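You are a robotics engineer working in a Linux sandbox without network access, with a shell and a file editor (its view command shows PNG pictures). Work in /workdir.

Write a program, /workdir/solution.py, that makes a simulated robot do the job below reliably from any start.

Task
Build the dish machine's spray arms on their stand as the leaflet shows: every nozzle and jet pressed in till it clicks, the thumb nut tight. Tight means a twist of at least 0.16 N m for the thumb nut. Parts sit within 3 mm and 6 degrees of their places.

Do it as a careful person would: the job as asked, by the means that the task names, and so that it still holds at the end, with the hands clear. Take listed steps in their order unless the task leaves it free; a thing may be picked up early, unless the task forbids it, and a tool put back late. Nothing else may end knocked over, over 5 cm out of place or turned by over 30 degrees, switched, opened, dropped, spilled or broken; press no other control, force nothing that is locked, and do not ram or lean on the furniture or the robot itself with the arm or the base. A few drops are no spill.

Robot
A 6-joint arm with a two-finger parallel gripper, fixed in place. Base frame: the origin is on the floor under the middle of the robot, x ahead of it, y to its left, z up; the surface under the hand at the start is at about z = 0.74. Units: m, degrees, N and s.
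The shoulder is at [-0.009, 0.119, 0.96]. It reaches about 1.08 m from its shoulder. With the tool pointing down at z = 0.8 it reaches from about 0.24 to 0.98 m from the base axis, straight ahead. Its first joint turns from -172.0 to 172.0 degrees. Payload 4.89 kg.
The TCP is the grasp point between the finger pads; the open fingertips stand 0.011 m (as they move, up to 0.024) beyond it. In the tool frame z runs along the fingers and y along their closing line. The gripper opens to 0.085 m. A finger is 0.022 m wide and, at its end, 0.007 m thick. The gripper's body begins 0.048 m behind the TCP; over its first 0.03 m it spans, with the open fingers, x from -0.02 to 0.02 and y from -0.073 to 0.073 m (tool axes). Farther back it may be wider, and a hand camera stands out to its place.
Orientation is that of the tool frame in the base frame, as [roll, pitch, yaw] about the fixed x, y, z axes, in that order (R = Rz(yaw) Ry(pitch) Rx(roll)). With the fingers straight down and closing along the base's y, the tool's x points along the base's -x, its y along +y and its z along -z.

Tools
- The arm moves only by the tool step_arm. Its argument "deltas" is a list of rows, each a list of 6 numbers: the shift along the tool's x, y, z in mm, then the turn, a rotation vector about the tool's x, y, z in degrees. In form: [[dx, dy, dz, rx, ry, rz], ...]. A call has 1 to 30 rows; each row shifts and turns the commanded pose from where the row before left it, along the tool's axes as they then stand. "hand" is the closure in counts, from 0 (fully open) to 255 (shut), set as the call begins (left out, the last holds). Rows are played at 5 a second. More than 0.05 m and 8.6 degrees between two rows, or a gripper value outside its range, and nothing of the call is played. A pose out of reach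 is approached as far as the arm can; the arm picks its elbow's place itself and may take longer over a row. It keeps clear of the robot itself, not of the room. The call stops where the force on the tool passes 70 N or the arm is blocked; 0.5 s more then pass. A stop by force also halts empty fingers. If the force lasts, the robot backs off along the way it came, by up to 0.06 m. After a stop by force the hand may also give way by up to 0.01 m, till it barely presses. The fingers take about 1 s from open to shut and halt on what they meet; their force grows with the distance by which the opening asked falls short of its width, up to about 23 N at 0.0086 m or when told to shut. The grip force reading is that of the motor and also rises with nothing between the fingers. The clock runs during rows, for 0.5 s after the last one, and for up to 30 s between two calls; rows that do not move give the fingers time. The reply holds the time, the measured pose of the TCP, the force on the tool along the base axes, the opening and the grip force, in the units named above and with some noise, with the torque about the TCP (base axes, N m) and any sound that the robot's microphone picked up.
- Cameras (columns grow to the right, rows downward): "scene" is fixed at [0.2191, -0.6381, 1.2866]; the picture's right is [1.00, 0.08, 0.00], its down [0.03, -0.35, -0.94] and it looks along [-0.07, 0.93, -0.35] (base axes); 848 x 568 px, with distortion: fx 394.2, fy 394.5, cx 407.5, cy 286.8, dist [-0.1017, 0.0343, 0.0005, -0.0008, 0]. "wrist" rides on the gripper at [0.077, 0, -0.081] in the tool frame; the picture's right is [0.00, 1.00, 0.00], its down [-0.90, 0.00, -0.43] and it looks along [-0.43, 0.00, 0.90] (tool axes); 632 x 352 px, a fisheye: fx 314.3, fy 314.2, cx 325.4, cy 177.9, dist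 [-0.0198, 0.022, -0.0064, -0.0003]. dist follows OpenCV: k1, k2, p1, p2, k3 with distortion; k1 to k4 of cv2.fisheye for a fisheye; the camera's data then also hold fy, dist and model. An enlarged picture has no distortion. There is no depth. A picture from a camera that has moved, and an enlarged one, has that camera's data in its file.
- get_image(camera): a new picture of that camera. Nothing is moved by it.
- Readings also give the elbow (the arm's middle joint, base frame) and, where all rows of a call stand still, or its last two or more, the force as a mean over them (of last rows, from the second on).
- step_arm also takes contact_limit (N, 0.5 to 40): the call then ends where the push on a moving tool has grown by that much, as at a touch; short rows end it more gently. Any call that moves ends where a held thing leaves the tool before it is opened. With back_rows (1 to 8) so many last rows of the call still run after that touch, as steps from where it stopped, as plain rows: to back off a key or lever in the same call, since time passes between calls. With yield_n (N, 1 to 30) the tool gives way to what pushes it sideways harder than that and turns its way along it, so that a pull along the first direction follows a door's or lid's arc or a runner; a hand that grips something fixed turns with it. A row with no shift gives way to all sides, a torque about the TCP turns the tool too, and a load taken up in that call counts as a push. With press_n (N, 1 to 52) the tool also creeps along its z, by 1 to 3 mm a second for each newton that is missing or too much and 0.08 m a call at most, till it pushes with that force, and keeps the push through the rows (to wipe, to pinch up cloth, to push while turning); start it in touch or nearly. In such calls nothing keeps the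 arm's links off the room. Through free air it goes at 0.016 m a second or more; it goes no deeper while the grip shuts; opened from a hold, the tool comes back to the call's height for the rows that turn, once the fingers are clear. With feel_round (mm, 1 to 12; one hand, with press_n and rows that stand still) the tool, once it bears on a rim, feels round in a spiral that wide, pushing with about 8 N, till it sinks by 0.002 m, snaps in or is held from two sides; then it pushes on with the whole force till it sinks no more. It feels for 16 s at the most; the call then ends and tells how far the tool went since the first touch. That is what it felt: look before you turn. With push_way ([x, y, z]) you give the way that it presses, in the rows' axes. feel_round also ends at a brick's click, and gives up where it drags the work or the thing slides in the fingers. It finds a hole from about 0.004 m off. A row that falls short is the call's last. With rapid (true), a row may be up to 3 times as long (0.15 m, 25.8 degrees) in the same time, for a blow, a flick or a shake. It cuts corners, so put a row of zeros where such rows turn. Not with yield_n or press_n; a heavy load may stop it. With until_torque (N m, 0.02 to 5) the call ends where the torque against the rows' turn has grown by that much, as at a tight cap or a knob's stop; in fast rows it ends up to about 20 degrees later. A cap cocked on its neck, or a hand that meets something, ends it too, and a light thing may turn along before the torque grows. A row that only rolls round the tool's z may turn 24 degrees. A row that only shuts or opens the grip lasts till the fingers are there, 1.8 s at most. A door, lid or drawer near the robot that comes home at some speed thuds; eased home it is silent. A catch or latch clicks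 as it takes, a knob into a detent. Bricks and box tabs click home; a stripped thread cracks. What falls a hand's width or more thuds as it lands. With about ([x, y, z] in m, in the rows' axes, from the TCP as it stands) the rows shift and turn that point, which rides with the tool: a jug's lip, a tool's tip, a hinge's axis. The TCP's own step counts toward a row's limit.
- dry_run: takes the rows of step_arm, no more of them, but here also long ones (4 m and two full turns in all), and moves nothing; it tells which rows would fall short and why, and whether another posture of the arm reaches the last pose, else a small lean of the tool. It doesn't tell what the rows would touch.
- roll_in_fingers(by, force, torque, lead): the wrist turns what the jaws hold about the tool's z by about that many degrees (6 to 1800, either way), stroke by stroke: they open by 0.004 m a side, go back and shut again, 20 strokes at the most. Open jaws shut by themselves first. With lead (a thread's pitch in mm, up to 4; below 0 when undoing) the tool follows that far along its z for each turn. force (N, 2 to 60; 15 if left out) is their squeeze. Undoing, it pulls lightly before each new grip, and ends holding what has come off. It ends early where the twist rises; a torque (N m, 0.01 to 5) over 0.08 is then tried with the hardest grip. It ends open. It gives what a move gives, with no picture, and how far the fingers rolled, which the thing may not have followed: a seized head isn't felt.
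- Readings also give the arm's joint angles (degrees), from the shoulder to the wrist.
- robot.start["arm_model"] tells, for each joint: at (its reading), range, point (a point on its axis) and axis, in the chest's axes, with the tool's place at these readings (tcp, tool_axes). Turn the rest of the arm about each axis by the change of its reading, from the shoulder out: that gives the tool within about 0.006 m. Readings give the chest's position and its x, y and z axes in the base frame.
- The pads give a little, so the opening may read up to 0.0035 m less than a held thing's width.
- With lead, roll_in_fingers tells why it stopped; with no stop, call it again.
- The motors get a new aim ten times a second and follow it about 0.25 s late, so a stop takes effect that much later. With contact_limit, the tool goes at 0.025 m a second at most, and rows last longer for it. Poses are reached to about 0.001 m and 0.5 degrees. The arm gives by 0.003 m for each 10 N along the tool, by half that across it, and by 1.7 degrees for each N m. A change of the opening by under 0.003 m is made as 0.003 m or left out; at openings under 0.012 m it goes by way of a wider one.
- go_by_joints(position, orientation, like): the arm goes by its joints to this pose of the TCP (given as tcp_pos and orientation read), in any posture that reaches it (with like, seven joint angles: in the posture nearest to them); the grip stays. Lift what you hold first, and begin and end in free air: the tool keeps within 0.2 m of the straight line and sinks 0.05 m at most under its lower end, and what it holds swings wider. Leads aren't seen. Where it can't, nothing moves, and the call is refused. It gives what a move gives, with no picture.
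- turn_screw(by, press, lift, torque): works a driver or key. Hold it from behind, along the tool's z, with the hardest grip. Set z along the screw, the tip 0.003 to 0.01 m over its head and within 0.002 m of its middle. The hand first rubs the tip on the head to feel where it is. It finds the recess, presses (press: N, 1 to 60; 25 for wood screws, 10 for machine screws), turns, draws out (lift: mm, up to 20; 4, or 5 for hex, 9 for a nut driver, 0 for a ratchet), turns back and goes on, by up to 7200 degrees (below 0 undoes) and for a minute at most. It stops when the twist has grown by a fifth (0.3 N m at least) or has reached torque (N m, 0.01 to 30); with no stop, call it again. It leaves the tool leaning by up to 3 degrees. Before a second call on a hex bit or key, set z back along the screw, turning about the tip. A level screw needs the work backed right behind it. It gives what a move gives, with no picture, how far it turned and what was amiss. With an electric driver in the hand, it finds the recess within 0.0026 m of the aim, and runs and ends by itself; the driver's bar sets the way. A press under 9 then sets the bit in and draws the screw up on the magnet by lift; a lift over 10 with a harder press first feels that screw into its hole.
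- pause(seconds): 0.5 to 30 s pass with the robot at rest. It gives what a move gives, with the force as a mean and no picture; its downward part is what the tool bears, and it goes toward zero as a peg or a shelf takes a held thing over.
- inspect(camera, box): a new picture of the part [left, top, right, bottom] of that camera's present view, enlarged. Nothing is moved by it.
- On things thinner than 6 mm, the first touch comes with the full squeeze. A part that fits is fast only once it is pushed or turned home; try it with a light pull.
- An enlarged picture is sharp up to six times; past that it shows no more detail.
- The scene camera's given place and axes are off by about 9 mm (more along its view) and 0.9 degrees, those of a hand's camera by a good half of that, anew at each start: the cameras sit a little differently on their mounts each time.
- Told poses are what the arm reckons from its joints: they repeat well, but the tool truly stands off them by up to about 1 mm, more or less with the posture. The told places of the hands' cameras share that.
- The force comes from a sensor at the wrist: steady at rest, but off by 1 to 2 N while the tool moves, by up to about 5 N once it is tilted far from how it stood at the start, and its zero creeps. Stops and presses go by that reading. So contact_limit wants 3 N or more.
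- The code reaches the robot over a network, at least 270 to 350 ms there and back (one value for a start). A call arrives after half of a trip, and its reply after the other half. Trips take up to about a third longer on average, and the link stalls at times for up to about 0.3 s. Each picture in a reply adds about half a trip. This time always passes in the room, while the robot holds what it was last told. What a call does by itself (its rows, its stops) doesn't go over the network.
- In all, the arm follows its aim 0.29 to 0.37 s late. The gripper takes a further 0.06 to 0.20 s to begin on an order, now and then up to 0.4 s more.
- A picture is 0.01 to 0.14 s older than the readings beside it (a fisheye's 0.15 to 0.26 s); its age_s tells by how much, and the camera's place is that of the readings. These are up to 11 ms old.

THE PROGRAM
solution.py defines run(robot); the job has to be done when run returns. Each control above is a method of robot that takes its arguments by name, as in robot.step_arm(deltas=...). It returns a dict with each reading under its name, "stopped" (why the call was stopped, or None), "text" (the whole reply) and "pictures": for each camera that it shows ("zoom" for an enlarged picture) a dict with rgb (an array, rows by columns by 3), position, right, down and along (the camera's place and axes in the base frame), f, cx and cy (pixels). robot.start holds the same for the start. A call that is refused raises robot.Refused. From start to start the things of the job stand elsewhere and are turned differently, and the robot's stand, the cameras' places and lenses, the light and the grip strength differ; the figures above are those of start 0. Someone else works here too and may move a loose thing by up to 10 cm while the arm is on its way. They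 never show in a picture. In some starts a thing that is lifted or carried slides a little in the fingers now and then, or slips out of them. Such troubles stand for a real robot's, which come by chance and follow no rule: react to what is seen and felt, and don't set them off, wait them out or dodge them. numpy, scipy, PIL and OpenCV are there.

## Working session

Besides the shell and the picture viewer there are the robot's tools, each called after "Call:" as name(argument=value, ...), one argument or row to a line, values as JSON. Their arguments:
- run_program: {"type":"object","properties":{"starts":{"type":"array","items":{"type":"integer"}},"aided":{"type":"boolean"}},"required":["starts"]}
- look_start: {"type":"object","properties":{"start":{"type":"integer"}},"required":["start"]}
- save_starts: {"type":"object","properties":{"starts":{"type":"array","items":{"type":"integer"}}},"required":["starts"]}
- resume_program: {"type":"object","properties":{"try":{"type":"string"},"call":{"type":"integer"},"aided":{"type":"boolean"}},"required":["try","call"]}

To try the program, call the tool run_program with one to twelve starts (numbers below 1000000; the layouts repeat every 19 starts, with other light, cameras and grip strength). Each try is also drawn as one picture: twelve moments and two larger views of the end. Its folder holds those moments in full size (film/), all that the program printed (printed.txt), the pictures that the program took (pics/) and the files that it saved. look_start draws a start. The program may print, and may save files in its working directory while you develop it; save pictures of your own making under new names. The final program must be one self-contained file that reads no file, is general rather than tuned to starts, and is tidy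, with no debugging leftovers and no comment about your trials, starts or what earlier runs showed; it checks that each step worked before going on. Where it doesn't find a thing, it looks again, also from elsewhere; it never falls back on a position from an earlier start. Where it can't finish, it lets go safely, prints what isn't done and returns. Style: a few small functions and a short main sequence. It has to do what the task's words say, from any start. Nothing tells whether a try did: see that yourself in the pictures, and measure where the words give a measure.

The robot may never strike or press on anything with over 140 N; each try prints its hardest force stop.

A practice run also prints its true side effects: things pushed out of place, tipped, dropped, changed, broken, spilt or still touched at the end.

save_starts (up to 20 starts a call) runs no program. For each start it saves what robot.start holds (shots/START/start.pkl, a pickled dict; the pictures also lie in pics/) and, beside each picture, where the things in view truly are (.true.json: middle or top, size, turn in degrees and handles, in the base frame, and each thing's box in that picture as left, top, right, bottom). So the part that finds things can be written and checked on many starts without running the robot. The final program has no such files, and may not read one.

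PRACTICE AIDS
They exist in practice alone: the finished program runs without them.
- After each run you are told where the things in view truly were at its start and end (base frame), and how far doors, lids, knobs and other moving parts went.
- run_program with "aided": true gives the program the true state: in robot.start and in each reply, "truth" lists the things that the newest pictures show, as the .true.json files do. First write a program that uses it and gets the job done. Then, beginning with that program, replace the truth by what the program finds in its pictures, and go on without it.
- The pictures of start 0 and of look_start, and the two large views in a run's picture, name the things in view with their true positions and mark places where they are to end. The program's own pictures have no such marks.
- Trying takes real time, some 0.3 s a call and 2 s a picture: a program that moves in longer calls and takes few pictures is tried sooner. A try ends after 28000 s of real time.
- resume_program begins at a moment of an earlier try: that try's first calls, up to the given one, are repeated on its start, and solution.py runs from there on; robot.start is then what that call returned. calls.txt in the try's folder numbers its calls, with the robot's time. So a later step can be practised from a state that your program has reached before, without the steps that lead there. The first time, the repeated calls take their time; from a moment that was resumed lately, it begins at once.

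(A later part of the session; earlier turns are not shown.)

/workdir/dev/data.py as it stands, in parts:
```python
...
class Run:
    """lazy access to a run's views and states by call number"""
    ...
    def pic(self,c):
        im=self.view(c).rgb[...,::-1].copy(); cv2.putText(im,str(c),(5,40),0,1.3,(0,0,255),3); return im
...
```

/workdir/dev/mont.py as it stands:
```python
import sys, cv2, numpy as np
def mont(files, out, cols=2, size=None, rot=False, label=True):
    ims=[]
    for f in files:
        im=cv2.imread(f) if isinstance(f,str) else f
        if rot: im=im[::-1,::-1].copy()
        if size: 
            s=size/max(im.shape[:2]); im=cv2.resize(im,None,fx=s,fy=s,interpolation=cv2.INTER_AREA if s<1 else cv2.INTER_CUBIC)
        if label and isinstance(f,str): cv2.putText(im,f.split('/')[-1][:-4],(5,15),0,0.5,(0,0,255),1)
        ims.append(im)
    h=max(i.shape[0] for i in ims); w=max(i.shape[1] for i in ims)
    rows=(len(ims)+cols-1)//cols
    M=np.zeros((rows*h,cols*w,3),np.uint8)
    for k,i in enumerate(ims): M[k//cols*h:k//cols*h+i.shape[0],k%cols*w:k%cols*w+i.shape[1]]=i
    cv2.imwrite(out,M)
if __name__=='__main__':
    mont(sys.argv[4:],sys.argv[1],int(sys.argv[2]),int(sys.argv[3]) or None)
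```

```bash
cd /workdir && cat dev/src/55_grip.py dev/src/60_job.py
```

```text
class Site:
    """The surroundings of a place where the fingers have to work."""

    def __init__(self, planner, things, around):
        self.planner, self.coarse = planner, planner.bench.relief(things)
        self.fine = planner.bench.relief(things, around)

    def finger_rise(self, tools, opening, shut, margin):
        points = finger_skin(opening, shut, 4)
        return 1.0 - in_batches(lambda batch: self.fine.gap(apply(batch, points), margin), tools)

    def body_rise(self, tools, margin=8):
        return self.planner.rise(tools, BODY_SKIN, self.coarse, margin)


class Berth(Site):
    """A place for a part, with the poses that the part may take there."""

    def __init__(self, planner, things, kind, poses, headroom=HOVER, short=(1, 6), steepest=STEEPEST_LEAN, blind=3):
        """short: how far above the place the hand may have to stop, by the plan and at the worst.

        blind: the cost of having the camera on the low side, from where it sees the place edge on.
        """
        super().__init__(planner, things, apply(poses[0], kind.middle))
        self.kind, self.poses, self.headroom = kind, poses, headroom
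        self.short, self.steepest, self.blind = short, steepest, blind

    def tools(self, held):
        """The tool poses that put a part so held in the berth. A round part may be taken to face any way."""
        if self.kind.faces != 2:
            held = held @ spun(heading_of(held[1, :3]) - 90)
        tools = self.poses @ inverse(held)
        return tools[lean_of(tools) < self.steepest]

    def best(self, held, near=None):
        """The cost of the best of those tool poses, that pose, and how far above it the hand has to stop.

        With near, the pose of a hand that already holds the part, less is asked of the fit.
        """
        tools, planning = self.tools(held), near is None
        tools = tools[lean_of(tools) < self.steepest - 3 * planning]
        camera_low = tools[:, 2, 0] < -0.3
        cost = self.planner.strain(tools, self.headroom) + np.where(camera_low, self.blind if planning else 3, 0)
        tools, cost = tools[np.isfinite(cost)], cost[np.isfinite(cost)]
        if not len(tools):
            return np.inf, None, 0
        width = np.ptp(apply(held, np.vstack(self.kind.solids))[:, 1]).round()
        short, roomy = (np.maximum(self.finger_rise(tools, width + 8, width, margin), 0) for margin in (1.5, 4))
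        cost += short / 2 + 3 * (roomy > short) + (0 if planning else turn_between(tools, near) / 30)
        cost += 2 * (self.body_rise(tools, 12) > short)
        cost[(short > self.short[not planning]) | (self.body_rise(tools, 8 if planning else 4) > short)] = np.inf
        return cost.min(), tools[cost.argmin()], short[cost.argmin()]


def pad_cover(kind, held):
    """The mm of a part's side that lie between the pads, for each of its poses in the tool's frame."""
    along = np.arange(-84, 85, 6) if kind in ARMS else [0]
    x, z = grid(along, np.arange(kind.band[0] + 0.25, kind.band[1], 0.5))
    points = apply(held, np.c_[x, 0 * x, z]).reshape(len(held), len(along), len(z) // len(along), 3)
    inside = (np.abs(points[..., 0]) < PAD_HALF - 1) & (points[..., 2] < fingertip(kind.width) - 0.5)
    return inside.sum(-1).max(-1) / 2


def upward(tools):
    """The steepest way up along the pads."""
    return unit(Z - tools[:, 2:3, 1] * tools[:, :3, 1])


def side_grips(thing):
    """Tool poses that pinch a part's sides from every direction and reach as deep as is of use."""
    kind, up = thing.kind, thing.pose[2, :3]
    length = kind.band[1] - kind.band[0]
    if thing.lies:
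        spins, shifts, depth = heading_of(up) + np.array([0, 180]), np.arange(-24, 25, 1.5), kind.width / 2
    else:
        spins = np.arange(0, 360, 360 / kind.faces) if kind.faces else heading_of(up) + np.arange(0, 360, 15)
        shifts, depth = np.arange(-2, 3) * 4, min(length, 16) - length / 2
    spin, slant, shift = grid(spins, np.arange(-180, 180, 7.5), np.arange(-60, 61, 10) if kind in ARMS else shifts)
    return reaching(thing.pose @ aimed(kind.middle, spin, slant), shift, depth, kind.width)


def rough_grips(thing, width):
    """Tool poses that close on a part of that width from any side, however it then turns in the fingers."""
    heading, roll, lean, shift = grid(heading_of(thing.axis) + np.arange(3.75, 360, 7.5), (-10, 0, 10),
                                      np.arange(-52.5, 53, 7.5), (-6, 0, 6))
    tools = pose(thing.centre, turn(Z, heading) @ turn(X, roll)) @ aimed((0, 0, 0), 0, lean)
    return reaching(tools, shift, thing.kind.width / 2, width)


def reaching(tools, shift, depth, width):
    """Shifts tool poses level along the pads, and sets the fingertips that deep under the TCP's place."""
    tools = shifted(tools, shift[:, None] * np.cross(tools[:, :3, 1], upward(tools)) - depth * upward(tools))
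    return tools[lean_of(tools) < 55] @ pose(-fingertip(width) * Z)


def rough_cost(thing, tools):
    """Prefers grips that have the part's centre well inside the pads."""
    centre = apply(inverse(tools), thing.centre)
    inset = np.minimum(PAD_HALF - np.abs(centre[:, 0]), fingertip(thing.kind.width) - centre[:, 2])
    return np.where(inset > 2, 9 + np.maximum(7 - inset, 0) + 10 * np.abs(tools[:, 2, 1]), np.inf)


def side_cost(thing, tools):
    """Prefers grips that cover much of the part near its middle, with the camera looking along its axis."""
    kind, held = thing.kind, inverse(tools) @ thing.pose
    cover, middle = pad_cover(kind, held), apply(held, kind.middle)
    cost = np.maximum(min(kind.band[1] - kind.band[0] - 3, 12) - cover, 0) + 2 * np.maximum(6 - cover, 0)
    cost += np.abs(middle[:, 0]) / 8
    if kind in PLUGS:
        corners = apply(inverse(held), box((-PAD_HALF, PAD_HALF), (0,), (fingertip(kind.width),)))
        cost += np.maximum(kind.band[0] - corners[..., 2].min(1) - 2, 0) / 2
    else:
        slant = np.degrees(np.arctan2(held[:, 0, 2], np.abs(held[:, 2, 2])))
        cost += np.abs(slant - (0 if kind is NUT else 30)) / 8
    return np.where(cover >= 3.5, cost, np.inf)


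@dataclass
class Grip:
    tool: np.ndarray
    opening: float
    cost: float
    rough: bool = False


def clear_grips(planner, things, thing, rough=False):
    """The grips on a part that touch nothing else, best first."""
    site, grips = Site(planner, [other for other in things if other is not thing], thing.middle), []
    site.coarse, shut = planner.bench.relief(things), thing.kind.width
    site.fine.heights = np.maximum(site.fine.heights, thing.bottom)
    width = round(2 * np.linalg.norm(np.vstack(thing.solids) - thing.centre, axis=1).max()) if rough else shut
    poses = rough_grips(thing, width) if rough else side_grips(thing)
    poses = poses[np.isfinite(planner.strain(poses, HOVER))]
    for room, margin, penalty in ((2, 2, 0), (1, 1, 3)) if rough else ((5, 3, 0), (3, 1.5, 3)):
        opening = width + 2 * room
        rise = site.finger_rise(poses, opening, shut, margin)
        tools = shifted(poses, upward(poses) * (np.maximum(rise, 0) / upward(poses)[:, 2])[:, None])[rise < 25]
        cost = (rough_cost if rough else side_cost)(thing, tools) + planner.strain(tools, HOVER) + penalty
        tools, cost = tools[np.isfinite(cost)], cost[np.isfinite(cost)]
        clear = site.body_rise(tools, 4 if penalty else 8) <= 0
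        clear &= site.finger_rise(tools, opening, shut, margin) < 0.3
        grips += [Grip(tool, opening, value, rough) for tool, value in zip(tools[clear], cost[clear])]
    return sorted(grips, key=lambda grip: grip.cost)


def choose_grip(grips, thing, berth):
    """The best of the grips with which the part can also be put in the berth; None if there is none."""
    best, least = None, np.inf
    for grip in islice((grip for grip in grips if len(berth.tools(inverse(grip.tool) @ thing.pose))), 200):
        if grip.cost < least - 1:
            cost = grip.cost + berth.best(inverse(grip.tool) @ thing.pose)[0]
            if cost < least:
                best, least = replace(grip, cost=cost), cost
    return best


def seats(bench, kind):
    """The poses in which the things of one kind are to end."""
    carrier = PLUGS.get(kind, kind)
    base = bench.stand @ flat_pose(carrier.seat * Z, 90 if carrier is RINSE_ARM else 0)
    if kind not in PLUGS:
        return [base]
    return [base @ pose((x, 0, kind.seat - carrier.seat)) for x in sorted(carrier.holes, key=abs)]


def built_before(bench, kind):
    """The things that will be on the stand when the turn of this kind comes."""
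    return [Thing(earlier, seat, True) for earlier in ORDER[:ORDER.index(kind)] for seat in seats(bench, earlier)]


def seat_berth(planner, things, kind, seat):
    poses = seat @ spun(np.arange(0, 360, 180 if kind in ARMS else 15))
    if kind in PLUGS:
        return Berth(planner, things, kind, poses, short=(5, 6.5), blind=np.inf)
    if kind is SLEEVE:
        poses = np.vstack([poses, poses @ pose(kind.height * Z, turn(X, 180))])
    return Berth(planner, things, kind, poses, SPINDLE.height - kind.seat + HOVER, steepest=9 if kind is NUT else 53)


def spare_berths(planner, things, thing):
    """Free places on the bench, best first, where a part can be laid so that it is then easy to grip."""
    bench, kind = planner.bench, thing.kind
    lying = kind in PLUGS or (kind is SLEEVE and thing.lies)
    rests = pose(Z * kind.width / 2, turn(Y, 90) @ turn(Z, [0, 180])) if lying else pose(kind.middle)[None]
    rests = spun(np.arange(0, 360, 20))[:, None] @ rests @ pose(-kind.middle)
    relief = bench.relief(things + built_before(bench, NUT))
    relief.heights[bench.bare == 0] += 2
    spots = bench.patch.points(np.argwhere(bench.bare[::6, ::6])[:, ::-1] * 6, bench.level)
    cost = np.linalg.norm(spots - thing.middle, axis=1) / 100 + np.abs(np.linalg.norm(spots[:, :2], axis=1) - 660) / 50
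    cost += sum(2 * (relief.near(spots, margin) > bench.level + 1) for margin in (56, 72, 96))
    cost += np.maximum(-50 - heading_of(spots), 0) / 3
    cost[relief.near(spots, 40) > bench.level + 1] = np.inf
    for _ in range(12):
        spot = spots[cost.argmin()]
        if np.isinf(cost.min()):
            return
        cost[np.linalg.norm(spots - spot, axis=1) < 70] = np.inf
        poses = shifted(rests, spot).reshape(-1, 4, 4)
        later = poses[:, None] @ aimed(kind.middle, [0, 180], -50 if lying else -30) @ pose(-fingertip(kind.width) * Z)
        later = later[np.arange(len(poses)), lean_of(later).argmin(1)]
        easy = (planner.strain(later, HOVER) < 1) & (planner.rise(shifted(later, 12 * Z), BODY_SKIN, relief, 14) <= 0)
        easy &= relief.near(apply(poses, skin(kind.solids, 10)), 24).max(1) < bench.level + 1
        if easy.any():
            yield Berth(planner, things, kind, poses[easy], short=(4, 30))


# ---------------------------------------------------------------- looking around

class Worker:
    """The arm at the bench: it knows what is there and what it holds, and finds its own way."""

    def __init__(self, robot):
        self.arm, self.rng = Arm(robot), np.random.default_rng(0)
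        self.bench = self.planner = self.held = None
        self.eyes = deque(maxlen=4)

    def travel(self, goal, opening=None):
        """Goes to the goal, or to the lowest pose above it that is well clear of everything.

        Where the straight way is out of reach, it goes by way of the arm's easy middle range.
        """
        points = [hand_skin(max(self.arm.opening, opening or 0))]
        if self.held:
            points.append(apply(self.held.pose, skin(self.held.kind.solids, 10)))
        for pull in (0, 60, 150, 300):
            start = self.arm.aim
            stops = [start, drawn_in(start, pull), drawn_in(goal, pull), goal] if pull else [start, goal]
            with suppress(OutOfReach):
                legs = [self.arm.line(first, last, stride=20) for first, last in zip(stops, stops[1:])]
                return self.arm.land(self.planner.way([start, *chain(*legs)], np.vstack(points)), opening)
        raise OutOfReach("no clear way is within reach")

    def holds(self):
        return self.held is not None and self.arm.opening > 4

    def check_hold(self, by_its_sides=False):
        if not self.holds():
            raise Trouble(f"the {self.held.kind.name} is not in the fingers")
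        if by_its_sides and not -4.5 < self.arm.opening - self.held.kind.width < 2.5:
            raise Trouble(f"the {self.held.kind.name} is not held by its sides")

    def view(self, target, distance, half_width, slant):
        """A picture of a place from a clear viewpoint."""
        arm = self.arm
        tool = self.planner.viewpoint(target, distance, slant, arm.camera, arm.joints, self.eyes)
        self.eyes.append(apply(tool, arm.camera.on_tool[:3, 3]))
        self.travel(tool, FULL_OPENING)
        return arm.picture(target, half_width)

    def look(self, target, distance=240, half_width=110, slant=12):
        """Takes a picture of a place and notes the small parts that it shows."""
        view = self.view(target, distance, half_width, slant)
        self.bench.update(view)
        return view


def high_pose(heading):
    """A pose well above the bench from which the camera looks out along a heading."""
    return aimed(turn(Z, heading) @ X * 540 + Z * (BENCH_LEVEL + 400), heading, 12)


def from_above(arm, heading, radii, half_width):
    """Pictures of places along a heading, taken from high up; none if the arm cannot turn that far."""
    try:
        arm.move(high_pose(heading), FULL_OPENING)
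    except Trouble:
        return []
    return [arm.picture(turn(Z, heading) @ X * radius + Z * BENCH_LEVEL, half_width) for radius in radii]


def find_stand(arm):
    views = [arm.picture(apply(arm.pose, 350 * Z), 450)]
    ahead = heading_of(arm.pose[:3, 3])
    for heading in (None, 0, 40, -40, 75, -75):
        if heading is not None:
            views += from_above(arm, heading + ahead / 4, [600], 500)
        arm.camera.balance(views)
        stand = find_large(views[-1:], STAND, [], Patch(views[-1].tool[:3, 3], 700, 4), BENCH_LEVEL)
        if stand:
            return stand
    raise Trouble("the stand was not found")


def touch_level(arm, stand):
    """The height of the bench, from a light touch on the tip of the spindle."""
    tip = apply(stand.pose, Z * (SPINDLE.height + fingertip(0)))
    arm.move(aimed(tip + 60 * Z, heading_of(tip), 0), 0)
    arm.move(shifted(arm.aim, -45 * Z))
    short = arm.descend(shifted(arm.aim, -25 * Z), limit=4)
    level = arm.pose[2, 3] - fingertip(0) - SPINDLE.height
    arm.lift(80)
    if short < 3:
        raise Trouble("the spindle is not where the pictures put it")
    return level


def calibrate(arm, stand):
    """Views the stand from several sides and solves for its pose and the camera's mount together."""
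    target, views = stand.pose[:3, 3] + 30 * Z, []
    for heading, lean, gaze, distance in ((140, 0, 18, 330), (70, -15, 5, 300), (0, 25, 5, 350),
                                          (-140, -10, 10, 330), (-70, 10, 20, 330), (0, -20, 25, 290)):
        heading += heading_of(target)
        eye = target - distance * aimed(target, heading, lean + gaze)[:3, 2]
        arm.move(aimed(eye, heading, lean) @ pose(-arm.camera.on_tool[:3, 3]), FULL_OPENING)
        views.append(arm.picture(target, 190))
    hidden, heading = [view.hand for view in views], heading_of(stand.pose[:3, 0])
    stand.pose, support = fit(views, STAND, flat_pose([*stand.pose[:2, 3], BENCH_LEVEL], heading), (15, 2, 0.1, 3),
                              (24, 20, 16, 12, 12, 8, 5, 3, 2), hidden, calibrate=True)
    if support < 0.5:
        raise Trouble("the stand could not be measured")
    guess = flat_pose([*stand.pose[:2, 3], touch_level(arm, stand)], heading_of(stand.pose[:3, 0]))
    stand.pose, _ = fit(views, STAND, guess, (2, 0.01, 0.002, 1), (3, 2, 2, 1, 1), hidden, calibrate=True)
    return views


def sweep(worker, views=()):
    """Maps the whole bench from above."""
    bench, views = worker.bench, list(views)
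    headings = heading_of(bench.stand[:3, 3]) + np.arange(-2, 3) * 26 + worker.rng.uniform(-6, 6)
    worker.travel(high_pose(heading_of(worker.arm.pose[:3, 3])), FULL_OPENING)
    for heading in headings:
        views += from_above(worker.arm, heading, (520, 860), 290)
    bench.chart(views)
    for view in views:
        bench.update(view)


def look_closer(worker):
    """Takes a close picture of every part that has only been glimpsed, and drops those that do not bear it out."""
    bench = worker.bench
    for _ in range(40):
        glimpsed = [thing for thing in bench.loose(*SMALL) if not thing.is_sure]
        if not glimpsed:
            break
        thing = min(glimpsed, key=lambda thing: np.linalg.norm(thing.middle - worker.arm.pose[:3, 3]))
        for slant in (25 if thing.kind is SLEEVE else 12, 35):
            if thing in bench.things and not thing.is_sure:
                with suppress(Trouble):
                    worker.look(thing.middle, slant=slant)
        if thing in bench.things and not thing.is_sure:
            bench.things.remove(thing)
    for kind in DRAB:
        for thing in sorted(bench.loose(kind), key=lambda thing: thing.quality)[:-1]:
            bench.things.remove(thing)


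def search(worker, kind, thorough):
    """Looks for missing parts of one kind: where one was last seen, from above and, if thorough, all over."""
    bench = worker.bench
    last = np.r_[bench.last_seen.get(kind, bench.stand[:3, 3])[:2], bench.level + 10]
    spots = bench.patch.points(np.argwhere(bench.top[10::45, 10::45])[:, ::-1] * 45 + 10, bench.level + 10)
    spots = sorted(spots, key=lambda spot: np.linalg.norm(spot - last)) if thorough else []
    looks = [(last, 330, 190, slant) for slant in (15, 40, 40, 40)] + [None] + [(spot, 280, 150, 30) for spot in spots]
    for look in [None] * 3 if kind in ARMS else looks:
        if len(bench.loose(kind)) >= bench.lacking(kind):
            break
        with suppress(Trouble):
            worker.look(*look) if look else sweep(worker)
        look_closer(worker)
    bench.last_seen.pop(kind, None)


def take_stock(worker):
    """Looks for the parts that have gone missing since the last time."""
    look_closer(worker)
    for kind in list(worker.bench.last_seen):
        search(worker, kind, thorough=False)


def survey(worker):
    """Finds the stand, calibrates the camera on it, maps the bench and finds the parts."""
    stand = find_stand(worker.arm)
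    views = calibrate(worker.arm, stand)
    worker.bench = Bench(stand)
    worker.planner = Planner(worker.arm.kinematics, worker.bench)
    sweep(worker, views)
    look_closer(worker)
    for kind in ORDER:
        search(worker, kind, thorough=True)


def measure_arm(worker, thing):
    """Measures an arm on the bench; returns it, or None if it is not there."""
    bench, view = worker.bench, worker.look(thing.middle, 370, 270)
    found = find_large([view], thing.kind, bench.others(thing), Patch(thing.middle, 340, 3), bench.level)
    if found:
        thing.pose, thing.view = found.pose, view
    return found and thing


def measure_small(worker, thing):
    """Measures the part of that kind that is at about that place from two sides; None if they do not agree."""
    bench, kind, views, guesses = worker.bench, thing.kind, [], []
    for slant in (45, 22 if kind is SLEEVE else 10):
        views.append(worker.look(thing.middle, 220, 90, slant))
        thing = bench.nearest(kind, thing.middle, 25)
        if not thing:
            return None
        guesses.append(thing.pose)
    middles = apply(np.array(guesses), kind.middle)
    guesses.append(shifted(thing.pose, crossing([view.pose[:3, 3] for view in views], middles) - thing.middle))
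    hidden = [view.cover(bench.others(thing), thing.middle[2]) for view in views]
    T, quality = best_fit(fit_small(views, kind, guess, (3, 2, 12, 10), (5, 3, 2, 1.2), hidden) for guess in guesses)
    if quality < 0.55:
        return None
    thing.pose, thing.view, thing.quality = T, views[-1], quality
    return thing


def examine(worker, thing):
    """Looks closely at a part before it is gripped; returns it as it is now."""
    for _ in range(3):
        with suppress(Trouble):
            found = (measure_arm if thing.kind in ARMS else measure_small)(worker, thing)
            if found:
                found.tries = thing.tries + 1
                return found
        if thing not in worker.bench.things:
            break
    else:
        worker.bench.forget(thing)
    if thing.kind in DRAB:
        worker.bench.phantoms.append(thing)
    raise Trouble(f"the {thing.kind.name} is no longer there")
```

```bash
cd /workdir && cat dev/src/70_handle.py; for f in dev/tails/*.py; do echo "## $f"; wc -l $f; done
```

```text
# ---------------------------------------------------------------- handling one part

THREAD_LEAD = 1.5
NUT_TORQUE = 0.3


def measure_again(worker, thing):
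    """Measures a part in a picture from where the hand is, together with the last view of it."""
    kind, others = thing.kind, worker.bench.others(thing)
    views = [thing.view, worker.arm.picture(thing.middle, 170 if kind in ARMS else 45)]
    hidden = [view.cover(others, thing.middle[2]) for view in views]
    doubt = (2, 0.1, 0.05, 1) if kind in ARMS else (2, 0.5, 1 if kind is NUT else 3, 4)
    in_sight = kind in ARMS or likeness(views[1], kind, thing.pose, False, hidden[1])[1] > 0.3
    if in_sight and fit(views[1:], kind, thing.pose, doubt, (3, 2, 1.2), hidden[1:])[1] < 0.35:
        raise Trouble(f"the {kind.name} is not where it was")
    thing.pose, _ = fit(views, kind, thing.pose, doubt, (3, 2, 1.2, 1), hidden)


def fit_in_hand(view, held):
    """The pose of a held part in the tool's frame and its quality: as before, unless a slide explains it better."""
    kind, width = held.kind, held.kind.width - 1
    hidden = view.mask([apply(view.tool, solid) for solid in finger_boxes(width, width)])

    def refit(slide, tilt, doubt):
        guess = pose(held.middle + slide * unit(X + 0.76 * Z), turn(Y, tilt)) @ shifted(held.pose, -held.middle)
        T, quality = fit([view], kind.in_hand, view.tool @ guess, doubt, (4, 3, 2, 1.2, 0.8), [hidden], view.tool[:3, 1])
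        return inverse(view.tool) @ T, quality

    T, quality = refit(0, 0, (0.4, 1, 0.5, 0.1))
    moved = np.linalg.norm(apply(T, kind.middle) - held.middle) > 1.6
    if quality > 0.8 and not moved:
        return T, quality
    slid = max((refit(slide, tilt, (3, 1, 1, 5)) for slide, tilt in product((0, -6, 6), (0, -15, 15))),
               key=lambda result: round(result[1], 2))
    return slid if slid[1] > quality + (-0.02 if moved else 0.1) else (T, quality)


def measure_in_hand(worker):
    """Finds how the part sits between the fingers; returns the picture."""
    arm, held, kind = worker.arm, worker.held, worker.held.kind
    worker.check_hold(by_its_sides=True)
    view = arm.picture(apply(arm.pose, held.middle), 120 if kind in ARMS else 45)
    T, held.quality = fit_in_hand(view, held)
    if held.quality < 0.4:
        raise Trouble(f"the {kind.name} does not sit well in the fingers")
    held.pose = T
    return view


def take(worker, thing, grip):
    """Grips a part that has just been examined, and lifts it."""
    arm, kind = worker.arm, thing.kind
    worker.travel(shifted(grip.tool, HOVER * Z), FULL_OPENING)
    planned = thing.middle, inverse(thing.pose) @ grip.tool
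    measure_again(worker, thing)
    tool = shifted(grip.tool, thing.middle - planned[0]) if grip.rough else thing.pose @ planned[1]
    worker.travel(shifted(tool, 25 * Z), grip.opening)
    if arm.descend(tool) > 3:
        raise Trouble(f"the fingers met something over the {kind.name}")
    arm.set_opening(0)
    held = inverse(arm.pose) @ thing.pose
    worker.held = Thing(kind, shifted(held, -apply(held, kind.middle)[1] * Y))
    worker.bench.forget(thing)
    worker.check_hold()
    arm.lift(30)
    worker.check_hold(by_its_sides=not grip.rough)
    if kind in ARMS:
        measure_in_hand(worker)


def aim_for(worker, berth):
    """The tool pose that puts the held part in the berth, and how far above it the hand has to stop."""
    cost, tool, short = berth.best(worker.held.pose, near=worker.arm.pose)
    if np.isinf(cost):
        raise Trouble(f"the {berth.kind.name} cannot be put down the way it is held")
    return tool, short


def let_go(worker):
    """Opens the fingers a little and lifts them clear."""
    worker.arm.set_opening(worker.arm.opening + 9)
    worker.held = None
    worker.arm.lift(30)


def lay_down(worker, berth):
    """Sets the held part down on the bench by feel, and notes where it is then."""
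    arm = worker.arm
    worker.travel(aim_for(worker, berth)[0])
    with suppress(Trouble):
        measure_in_hand(worker)
    worker.check_hold()
    tool, short = aim_for(worker, berth)
    worker.travel(tool)
    if not 1.5 < arm.descend(shifted(tool, -10 * Z), limit=4) < short + 24:
        raise Trouble(f"the bench was not felt under the {berth.kind.name}")
    worker.check_hold()
    worker.bench.things.append(Thing(berth.kind, tool @ worker.held.pose))
    let_go(worker)


def hole_shift(worker, view, kind, seat):
    """How far the picture shows an arm's hole to be from its place in the plan."""
    carrier = worker.bench.of(PLUGS[kind])[0]
    hidden = view.cover(worker.bench.others(carrier) + [Thing(kind, view.tool @ worker.held.pose)], carrier.top)
    T, support = fit([view], carrier.kind, carrier.pose, (1.5, 1, 0.02, 0.5), (3, 2, 1.2, 1), [hidden])
    return (T @ inverse(carrier.pose) @ seat - seat)[:3, 3] * [1, 1, 0] * (support > 0.4)


def likeliest_offset(misses):
    """Where a hole most probably is, given the offsets at which it was not."""
    cells = np.stack(grid(np.linspace(-4, 4, 33), np.linspace(-4, 4, 33), [0]), 1)
    chance = np.exp(-dot(cells, cells) / 2.5)
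    for miss in misses:
        chance *= 1 - 0.9 * np.exp(-(np.linalg.norm((cells - miss)[:, :2], axis=1) / 0.9) ** 4)
    return cells[chance.argmax()]


def sink(arm, goal, enough):
    """Lowers the tool as long as it gains depth, giving way to chamfers; returns the mm that are left."""
    left = arm.descend(goal, limit=4)
    for _ in range(12):
        if left < min(enough, 1):
            break
        before, left = left, arm.descend(shifted(arm.aim, (goal - arm.aim)[2, 3] * Z), limit=5)
        if before - left < 0.35:
            break
    return left


def work_in(worker, tool, enough):
    """Lowers the held part toward a pose, and tries beside it where it sticks; True if it gets low enough."""
    arm, goal, misses, lowest = worker.arm, tool, [], np.inf
    while len(misses) < 12:
        left = sink(arm, goal, enough)
        worker.check_hold()
        if left < enough:
            return True
        if left < lowest - 4:
            lowest, misses = left, []
        enough = min(enough, left - 1.2)
        misses.append((arm.pose - tool)[:3, 3])
        if worker.held.kind in ARMS and left < 18:
            spindle, angle = worker.bench.stand[:3, 3], 0.7 * ((len(misses) + 1) // 2) * (-1) ** len(misses)
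            goal = pose(spindle, turn(Z, angle)) @ shifted(tool, -spindle)
        else:
            goal = shifted(tool, likeliest_offset(misses))
        arm.land([shifted(arm.aim, 4 * Z), shifted(goal, (left + 2.5) * Z)])
    return False


def insert(worker, berth):
    """Puts the held part over its seat and lowers it there."""
    arm, kind = worker.arm, berth.kind
    entry = kind.band[0] if kind in PLUGS else SPINDLE.height - kind.seat
    for _ in range(4):
        worker.travel(shifted(aim_for(worker, berth)[0], (entry + 20) * Z))
        view = measure_in_hand(worker)
        tool, short = aim_for(worker, berth)
        if turn_between(tool, arm.pose) > 10:
            continue
        if kind in PLUGS:
            tool = shifted(tool, hole_shift(worker, view, kind, berth.poses[0]))
        arm.move(shifted(tool, (entry + 4) * Z))
        depth = max(short, 2) if kind in PLUGS else short - 1
        enough = entry - 1.8 if kind in PLUGS else entry - 3.5 if kind is NUT else short + 4
        if work_in(worker, shifted(tool, depth * Z), enough - depth):
            return let_go(worker)
        arm.lift(max(tool[2, 3] + entry + 20 - arm.pose[2, 3], 20))
    raise Trouble(f"the {kind.name} would not go in")


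def height_over_seat(worker, kind, seat):
    """Looks for a part on a seat; returns how many mm above home it is, or None if there is none."""
    bench, middle = worker.bench, apply(seat, kind.middle)
    doubt = (0.7, 3, 4, 25) if kind in PLUGS else (0.3, 3, 0.5, 0.5) if kind in ARMS else (0.5, 3, 1, 25)
    for _ in range(2):
        view = worker.view(middle, *((330, 200) if kind in ARMS else (200, 50)), slant=40)
        hidden, results = view.cover([thing for thing in bench.things if thing.kind is not kind or thing.seated],
                                     middle[2] + 3), []
        for height in (0, 4, 8, 12):
            T, quality = fit([view], kind, shifted(seat, height * Z), doubt, (3, 2, 1.2), [hidden])
            if kind.tint:
                quality *= likeness(view, kind, T, blobs(view, kind, hidden), hidden)[0]
            results.append((quality * (np.linalg.norm((T - seat)[:2, 3]) < 3), (T - seat)[2, 3]))
        quality, height = max(results)
        if quality > 0.4:
            return height
    bench.update(view)
    return None


def reach_from_above(worker, place, opening, headings):
    """Brings the hand, pointing straight down, over a place on the stand; returns the pose to go down to."""
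    tools = aimed(place + fingertip(opening) * Z, headings, 0)
    site = Site(worker.planner, worker.bench.things, place)
    cost = worker.planner.strain(tools, HOVER) + turn_between(tools, worker.arm.pose) / 60
    cost[np.maximum(site.finger_rise(tools, opening, opening, 3), site.body_rise(tools)) > 0] = np.inf
    if np.isinf(cost.min()):
        raise Trouble("there is no room for the hand")
    worker.travel(tools[cost.argmin()], opening)
    return tools[cost.argmin()]


def press_home(worker, kind, seat):
    """Pushes a nozzle or jet with the shut fingertips until it has clicked."""
    arm = worker.arm
    tool = reach_from_above(worker, apply(seat, kind.height * Z), 0, np.arange(0, 360, 15))
    arm.heard.clear()
    if not -1.5 < arm.descend(shifted(tool, -3 * Z), limit=4) - 3 < kind.band[0] + 1:
        raise Trouble(f"no {kind.name} stands in the hole")
    for force in (20, 28, 38):
        arm.push(force)
        home = arm.pose[2, 3] - tool[2, 3] < 1.8
        if home and arm.heard:
            break
    arm.lift(50)
    if not home:
        raise Trouble(f"the {kind.name} did not click home")


def tighten(worker, seat, height):
    """Screws the nut down until it takes the torque, and sees that it is down then."""
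    arm = worker.arm
    tool = reach_from_above(worker, apply(seat, (height + 4) * Z), NUT.width + 12, np.arange(0, 360, 15))
    if arm.descend(tool) > 3:
        raise Trouble("the fingers met something over the thumb nut")
    tight = any("torque" in (arm.call("roll_in_fingers", by=1800, force=15, torque=NUT_TORQUE, lead=THREAD_LEAD) or "")
                for _ in range(4))
    arm.lift(50)
    height = height_over_seat(worker, NUT, seat)
    if not tight or height is None or height > 3.5:
        raise Trouble("the thumb nut is not tight on its seat")


# ---------------------------------------------------------------- the job

def set_aside(worker, thing):
    """Moves a part that has just been examined to a free place where it is easy to grip; False if it is hemmed in."""
    planner, bench = worker.planner, worker.bench
    for rough in (False,) if thing.kind in ARMS else (False, True):
        grips = clear_grips(planner, bench.things, thing, rough)
        for berth in spare_berths(planner, bench.others(thing), thing) if grips else ():
            grip = choose_grip(grips, thing, berth)
            if grip:
                take(worker, thing, grip)
                lay_down(worker, berth)
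                return True
    return False


def bring_into_the_open(worker, thing):
    """Sets a part aside or, if it is hemmed in, one of its neighbours."""
    if set_aside(worker, thing):
        return
    distances = {other: np.linalg.norm(other.middle - thing.middle) for other in worker.bench.loose(*SMALL)}
    for other in sorted(distances, key=distances.get):
        if 0 < distances[other] < 80 and set_aside(worker, examine(worker, other)):
            return
    raise Trouble(f"there is no room to grip the {thing.kind.name}")


def recover(worker, trouble):
    """After a step has failed: gets the hand clear and empty, and notes where a lost part may be."""
    arm, bench = worker.arm, worker.bench
    print(f"Trying again, as {trouble}.")
    if worker.planner.slack(shifted(arm.aim, 35 * Z)) > 3:
        arm.lift(30)
    if worker.holds():
        for berth in spare_berths(worker.planner, bench.things, Thing(worker.held.kind, arm.pose @ worker.held.pose)):
            if worker.holds():
                with suppress(Trouble):
                    lay_down(worker, berth)
    if worker.holds():
        raise Trouble(f"the {worker.held.kind.name} could not be put down")
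    if worker.held:
        bench.last_seen[worker.held.kind], worker.held = apply(arm.pose, worker.held.middle), None


def is_in_the_way(worker, thing):
    """Whether a part lies badly, or would be hard to see or to grip once the things before it are on the stand."""
    bench = worker.bench
    built = built_before(bench, thing.kind)
    if thing.middle[2] > bench.level + 45 or (thing.kind is NUT and angle_between(thing.axis, Z) > 4):
        return True
    if bench.relief(built).near(thing.middle, 110) < bench.level + 40:
        return False
    grips = clear_grips(worker.planner, bench.of(STAND, SPINDLE, BOARD, LEAFLET) + built, thing)
    return not grips or grips[0].cost > 6 or bench.relief(built).near(thing.middle, 24) > bench.level + 40


def clear_the_stand(worker):
    """Moves the parts aside that the arms would come to lie over."""
    for _ in range(24):
        waiting = [thing for thing in worker.bench.loose(*SMALL) if thing.tries < 3 and is_in_the_way(worker, thing)]
        if not waiting:
            return
        try:
            bring_into_the_open(worker, examine(worker, min(waiting, key=lambda thing: thing.tries)))
        except Trouble as trouble:
            recover(worker, trouble)
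            take_stock(worker)


def deliver(worker, kind, seat):
    """Brings a loose part of that kind to the seat, by way of a better place on the bench if need be."""
    planner, bench = worker.planner, worker.bench

    def plan(thing):
        berth = seat_berth(planner, bench.others(thing), kind, seat)
        return berth, choose_grip(clear_grips(planner, bench.things, thing), thing, berth)

    for patience in (9, 12, 20):
        if not bench.loose(kind):
            search(worker, kind, thorough=True)
        if not bench.loose(kind):
            raise Trouble(f"no loose {kind.name} was found")
        thing = min(bench.loose(kind), key=lambda thing: getattr(plan(thing)[1], "cost", 30) + 10 * thing.tries)
        thing = examine(worker, thing)
        berth, grip = plan(thing)
        if grip and grip.cost < patience:
            take(worker, thing, grip)
            return insert(worker, berth)
        bring_into_the_open(worker, thing)
    raise Trouble(f"the {kind.name} could not be brought to its place")


def make_fast(worker, kind, seat, height):
    """Finishes a part that is that many mm above its seat."""
    if height is None:
        raise Trouble(f"the {kind.name} is not on its seat")
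    if kind in PLUGS:
        press_home(worker, kind, seat)
    elif kind is NUT:
        tighten(worker, seat, height)
    elif height > 4:
        raise Trouble(f"the {kind.name} is not down on its seat")


def install(worker, kind, seat):
    """Seats one part and makes it fast, checking each step and trying again where one fails."""
    stuck = 0
    for attempt in range(12):
        try:
            height = height_over_seat(worker, kind, seat) if attempt else None
            stuck = 0 if height is None else stuck + 1
            if stuck > 2 and kind in PLUGS:
                worker.bench.add(Thing(kind, shifted(seat, height * Z)))
                height = None
            if height is None:
                if attempt % 4 == 3:
                    sweep(worker)
                take_stock(worker)
                clear_the_stand(worker)
                deliver(worker, kind, seat)
                height = height_over_seat(worker, kind, seat)
            make_fast(worker, kind, seat, height)
            return worker.bench.add(Thing(kind, seat, seated=True))
        except Trouble as trouble:
            recover(worker, trouble)
    raise Trouble(f"the {kind.name} could not be fitted")


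def stand_clear(worker):
    """Takes the hand up and away from the work."""
    with suppress(Trouble):
        if worker.bench:
            worker.travel(high_pose(heading_of(worker.arm.pose[:3, 3])))


def run(robot):
    worker = Worker(robot)
    try:
        survey(worker)
        for kind in ORDER:
            for seat in seats(worker.bench, kind):
                install(worker, kind, seat)
        print("The spray arms are built.")
    except Trouble as trouble:
        left = [kind.name for kind in ORDER if not worker.bench or worker.bench.lacking(kind)]
        print(f"Stopped, as {trouble}. Not done: {', '.join(left)}.")
    stand_clear(worker)
## dev/tails/armdrop.py
24 dev/tails/armdrop.py
## dev/tails/bare.py
32 dev/tails/bare.py
## dev/tails/calib.py
34 dev/tails/calib.py
## dev/tails/drop.py
28 dev/tails/drop.py
## dev/tails/exp.py
19 dev/tails/exp.py
## dev/tails/exp1.py
58 dev/tails/exp1.py
## dev/tails/exp2.py
33 dev/tails/exp2.py
## dev/tails/exp3.py
47 dev/tails/exp3.py
## dev/tails/log.py
61 dev/tails/log.py
## dev/tails/probe.py
17 dev/tails/probe.py
## dev/tails/scramble.py
73 dev/tails/scramble.py
## dev/tails/survey0.py
26 dev/tails/survey0.py
## dev/tails/survey1.py
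15 dev/tails/survey1.py
## dev/tails/trace.py
126 dev/tails/trace.py
## dev/tails/track.py
39 dev/tails/track.py
```

```bash
cd /workdir && cat dev/tails/armdrop.py dev/tails/drop.py dev/tails/scramble.py dev/data.py; for s in 2 3 8 9 14 16; do echo "== $s"; grep -n "AFTER DROP" runs/034_start$s/trace.txt | head; done
```

```text
DROP.update(arm=1.0, small=0.0)
CAP[0] = 520
_install = install
_recover = recover


def recover(worker, trouble):
    _recover(worker, trouble)
    if "dropped" in str(trouble):
        kind = [k for k in ARMS if k in worker.bench.last_seen][0]
        spot = np.r_[worker.bench.last_seen[kind][:2], worker.bench.level + 20]
        for slant in (12, 45):
            with suppress(Trouble):
                worker.view(spot, 400, 300, slant)
        print(f"[{CALLS[0]}] AFTER DROP {kind.name}")


def install(worker, kind, seat):
    if kind in (BEARING, WASH_ARM, SLEEVE, RINSE_ARM):
        _install(worker, kind, seat)
    if kind is RINSE_ARM:
        raise Trouble("the arms are on")


_travel = Worker.travel
_RNG = []
DROP = {"arm": 0.0, "small": 0.5}
_DROPPED = {}
CAP[0] = 2200


def _dropping(self, goal, opening=None):
    if not _RNG:
        _RNG.append(np.random.default_rng(int(self.arm.robot.start["pictures"]["wrist"]["rgb"].sum())))
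    rng = _RNG[0]
    h = self.held
    far = np.linalg.norm((goal - self.arm.aim)[:2, 3]) > 40
    if h and far and rng.random() < DROP["arm" if h.kind in ARMS else "small"] and _DROPPED.get(h.kind, 0) < max(h.kind.count, 2):
        _DROPPED[h.kind] = _DROPPED.get(h.kind, 0) + 1
        poses = self.planner.way([self.arm.aim, *self.arm.line(self.arm.aim, goal, stride=20)], np.vstack([hand_skin(self.arm.opening), apply(h.pose, skin(h.kind.solids, 10))]))
        k = int(rng.integers(1, len(poses)))
        self.arm.follow(poses[:k])
        self.arm.follow(poses[k:k + 2] + [poses[k:k + 2][-1]], self.arm.opening + 14)
        print(f"[{CALLS[0]}] FORCED DROP {h.kind.name} row {k}/{len(poses)} at {apply(self.arm.pose, h.middle)} stand frame {apply(inverse(self.bench.stand) @ self.arm.pose, h.middle)}")
        self.arm.set_opening(0)
        raise Trouble("it was dropped")
    return _travel(self, goal, opening)


Worker.travel = _dropping


SCRAMBLE = dict(kinds=(NUT, SLEEVE), then="looks")
CAP[0] = 2200


def _spot(worker, thing, rng):
    bench = worker.bench
    board = bench.of(BOARD)[0]
    for _ in range(500):
        c = rng.random()
        if c < 0.45:
            p = apply(bench.stand, np.array([rng.uniform(-135, 135), rng.uniform(-34, 34), 0]))
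        elif c < 0.75:
            p = apply(bench.stand, np.array([rng.uniform(-28, 28), rng.uniform(-95, 95), 0]))
        else:
            p = apply(board.pose, np.array([rng.uniform(-150, 150), rng.uniform(-90, 90), 0]))
        under = bench.relief(bench.others(thing), p)
        r = thing.kind.width / 2
        if under.near(p, r + 4) < bench.level + 17.5 and bench.relief(bench.loose(*ORDER)).near(p, r + 12) < bench.level + 1:
            yield np.r_[p[:2], under.near(p, r)]


def _put(worker, kind, rng):
    bench, arm = worker.bench, worker.arm
    loose = [t for t in bench.loose(kind) if not getattr(t, "put", False)]
    thing = examine(worker, loose[int(rng.integers(len(loose)))])
    grips = clear_grips(worker.planner, bench.things, thing)
    for spot in islice(_spot(worker, thing, rng), 25):
        rest = pose(Z * kind.width / 2, turn(Y, 90) @ turn(Z, [0, 180])) if thing.lies else pose(kind.middle)[None]
        poses = shifted(flat_pose((0, 0, 0), np.arange(0, 360, 20))[:, None] @ rest @ pose(-kind.middle), spot).reshape(-1, 4, 4)
        berth = Berth(worker.planner, bench.others(thing), kind, poses, short=(6, 12))
        grip = choose_grip(grips, thing, berth)
        if grip:
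            take(worker, thing, grip)
            lay_down(worker, berth)
            bench.things[-1].put = True
            say(f"put {kind.name} at stand {apply(inverse(bench.stand), spot)} base {spot}")
            print(f"[{CALLS[0]}] PUT {kind.name} at stand {apply(inverse(bench.stand), spot)} base {spot}")
            return spot


_survey0 = survey


def survey(worker):
    rng = np.random.default_rng(int(worker.arm.robot.start["pictures"]["wrist"]["rgb"].sum()))
    start = worker.arm.pose
    _survey0(worker)
    spots = []
    for kind in SCRAMBLE["kinds"]:
        try:
            spots.append(_put(worker, kind, rng))
        except Trouble as trouble:
            recover(worker, trouble)
            take_stock(worker)
    worker.travel(start, FULL_OPENING)
    print(f"[{CALLS[0]}] SCRAMBLED")
    if SCRAMBLE["then"] == "looks":
        calibrate(worker.arm, Thing(STAND, worker.bench.stand.copy()))
        for heading in heading_of(worker.bench.stand[:3, 3]) + np.arange(-1, 2) * 26:
            from_above(worker.arm, heading, (520, 860), 290)
        for spot in spots:
            if spot is not None:
                print(f"[{CALLS[0]}] LOOKS {spot}")
                for args in ((330, 190, 15), (330, 190, 40), (280, 150, 30), (240, 110, 25), (220, 90, 45), (220, 90, 10), (220, 90, 45), (220, 90, 22)):
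                    with suppress(Trouble):
                        worker.view(spot + 10 * Z, *args)
        _dump(worker, "bench.pkl")
        raise Trouble("the pictures are taken")
    worker.bench = None
    worker.arm.camera.error = np.eye(4)
    _survey0(worker)
import sys, json, glob, pickle, cv2, numpy as np
sys.path.insert(0,'/workdir/dev')
import lib
from lib import *
from mont import mont
def load(path):
    path=path.replace('.png','')
    d=json.load(open(path+'.json'))
    for k in ('position','right','down','along'): d[k]=np.array(d[k],float)
    d['rgb']=cv2.imread(path+'.png')[...,::-1].copy()
    return d
def start_of(n): return pickle.load(open(f'/workdir/shots/{n}/start.pkl','rb'))
def tool_of(s): return pose(np.array(s['tcp_pos'])*1000, Rotation.from_euler('xyz',s['orientation'],degrees=True).as_matrix())
def survey(n):
    s=start_of(n); cam=Camera(s,tool_of(s))
    files=[f for r in ('009','010','011','012') for f in sorted(glob.glob(f'/workdir/runs/{r}_start{n}/pics/*zoom.png'))]
    return [View(load(f),cam,85.0) for f in files]
def truth(n):
    out=[]
    for c in ('scene','wrist'):
        for t in json.load(open(f'/workdir/shots/{n}/pics/000_{c}.true.json'))['things']:
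            if not any(t['name']==o['name'] and t['centre']==o['centre'] for o in out): out.append(t)
    return out
def overlay(view,things,im=None,col=(0,255,0),s=1):
    if im is None: im=cv2.resize(view.rgb[...,::-1],None,fx=s,fy=s,interpolation=cv2.INTER_CUBIC)
    for t in things:
        for solid in t.solids:
            px=(view.project(solid)+0.5)*s-0.5
            if np.abs(px).max()>5000: continue
            cv2.polylines(im,[cv2.convexHull(np.round(px*16).astype(np.int32))],True,col,1,cv2.LINE_AA,4)
        for m in t.kind.marks:
            px=(view.project(apply(t.pose,m))+0.5)*s-0.5
            if np.abs(px).max()>5000: continue
            cv2.polylines(im,[np.round(px*16).astype(np.int32)],True,(255,0,255),1,cv2.LINE_AA,4)
    return im
def run_views(folder, n=None):
    n=int(folder.split('start')[-1].strip('/')) if n is None else n
    s=start_of(n%19)
    cam=Camera(s,tool_of(s))
    files=sorted(glob.glob(f'{folder}/pics/*zoom.png'),key=lambda f:int(f.split('/')[-1].split('_')[0]))
    vs=[View(load(f),cam,85.0) for f in files]
    for v,f in zip(vs,files): v.name=f.split('/')[-1][:3]
    return vs
def rv(T): return np.round(Rotation.from_matrix(T[:3,:3]).as_rotvec(degrees=True),2)
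KINDS={k.name:k for k in (STAND,SPINDLE,BOARD,LEAFLET,*ORDER)}
def run_pics(folder):
    """views of a run by call number, with that run's calibration"""
    vs=run_views(folder)
    calls=[int(l.split()[0]) for l in open(folder+'/calls.txt') if 'inspect' in l]
    try:
        e,g,top,ground,th=pickle.load(open(folder+'/bench.pkl','rb'))
        vs[0].camera.error,vs[0].camera.gain=e,g
    except FileNotFoundError: th=[]
    return dict(zip(calls,vs)),[Thing(KINDS[a],b) for a,b in th]
def dots(im,view,pts,col=(0,255,0),s=1):
    for u,v in (view.project(pts)+0.5)*s-0.5:
        if abs(u)<3000 and abs(v)<3000: cv2.circle(im,(int(u*16),int(v*16)),12,col,-1,cv2.LINE_AA,4)

class Run:
    """lazy access to a run's views and states by call number"""
    def __init__(self,folder):
        self.folder=folder=glob.glob(f'/workdir/runs/{folder}')[0]; n=int(folder.split('start')[-1])
        self.start=start_of(n%19); self.cam=Camera(self.start,tool_of(self.start))
        files=sorted(glob.glob(f'{folder}/pics/*zoom.png'),key=lambda f:int(f.split('/')[-1].split('_')[0]))
        self.files=dict(zip([int(l.split()[0]) for l in open(folder+'/calls.txt') if 'inspect' in l],files))
        self.cam.error,self.cam.gain,self.top,self.ground,_=pickle.load(open(folder+'/bench.pkl','rb'))
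        self.states=pickle.load(open(folder+'/states.pkl','rb')); self.kin=Kinematics(self.start)
    def state(self,c): return self.states[min(k for k in self.states if k>=c)]
    def before(self,c): return self.states[max(k for k in self.states if k<c)]
    def view(self,c):
        c=max(k for k in self.files if k<=c); return View(load(self.files[c]),self.cam,self.state(c)['opening'])
    def bench(self,c,before=True):
        things=[Thing(KINDS[a],b,s) for a,b,s in (self.before(c) if before else self.state(c))['things']]
        b=Bench(things[0]); b.top,b.bare,b.ground,b.things=np.minimum(self.top,1),np.maximum(self.top-1,0),self.ground,things
        return b
    def pic(self,c):
        im=self.view(c).rgb[...,::-1].copy(); cv2.putText(im,str(c),(5,40),0,1.3,(0,0,255),3); return im
    def calls(self,a,b): return [c for c in self.files if a<=c<=b]
np.set_printoptions(precision=1,suppress=True,linewidth=200)
== 2
25:[115] AFTER DROP wash arm
34:[156] AFTER DROP wash arm
== 3
25:[131] AFTER DROP wash arm
== 8
29:[117] AFTER DROP wash arm
== 9
28:[124] AFTER DROP wash arm
== 14
31:[131] AFTER DROP wash arm
== 16
22:[104] AFTER DROP wash arm
31:[143] AFTER DROP wash arm
49:[195] AFTER DROP rinse arm
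58:[233] AFTER DROP rinse arm
```

```bash
cd /workdir && cat > dev/v_drop.py <<'EOF'
from data import *
ims=[]
for s,c in ((2,156),(3,131),(8,117),(9,124),(14,131)):
    r=Run(f'034_start{s}')
    cs=[k for k in r.files if k<=c][-2:]
    ims+= [r.pic(k) for k in cs]
mont(ims,'/workdir/v/armdrops.png',4,470)
EOF
cd dev && python3 v_drop.py
```

```text
(no output)
```

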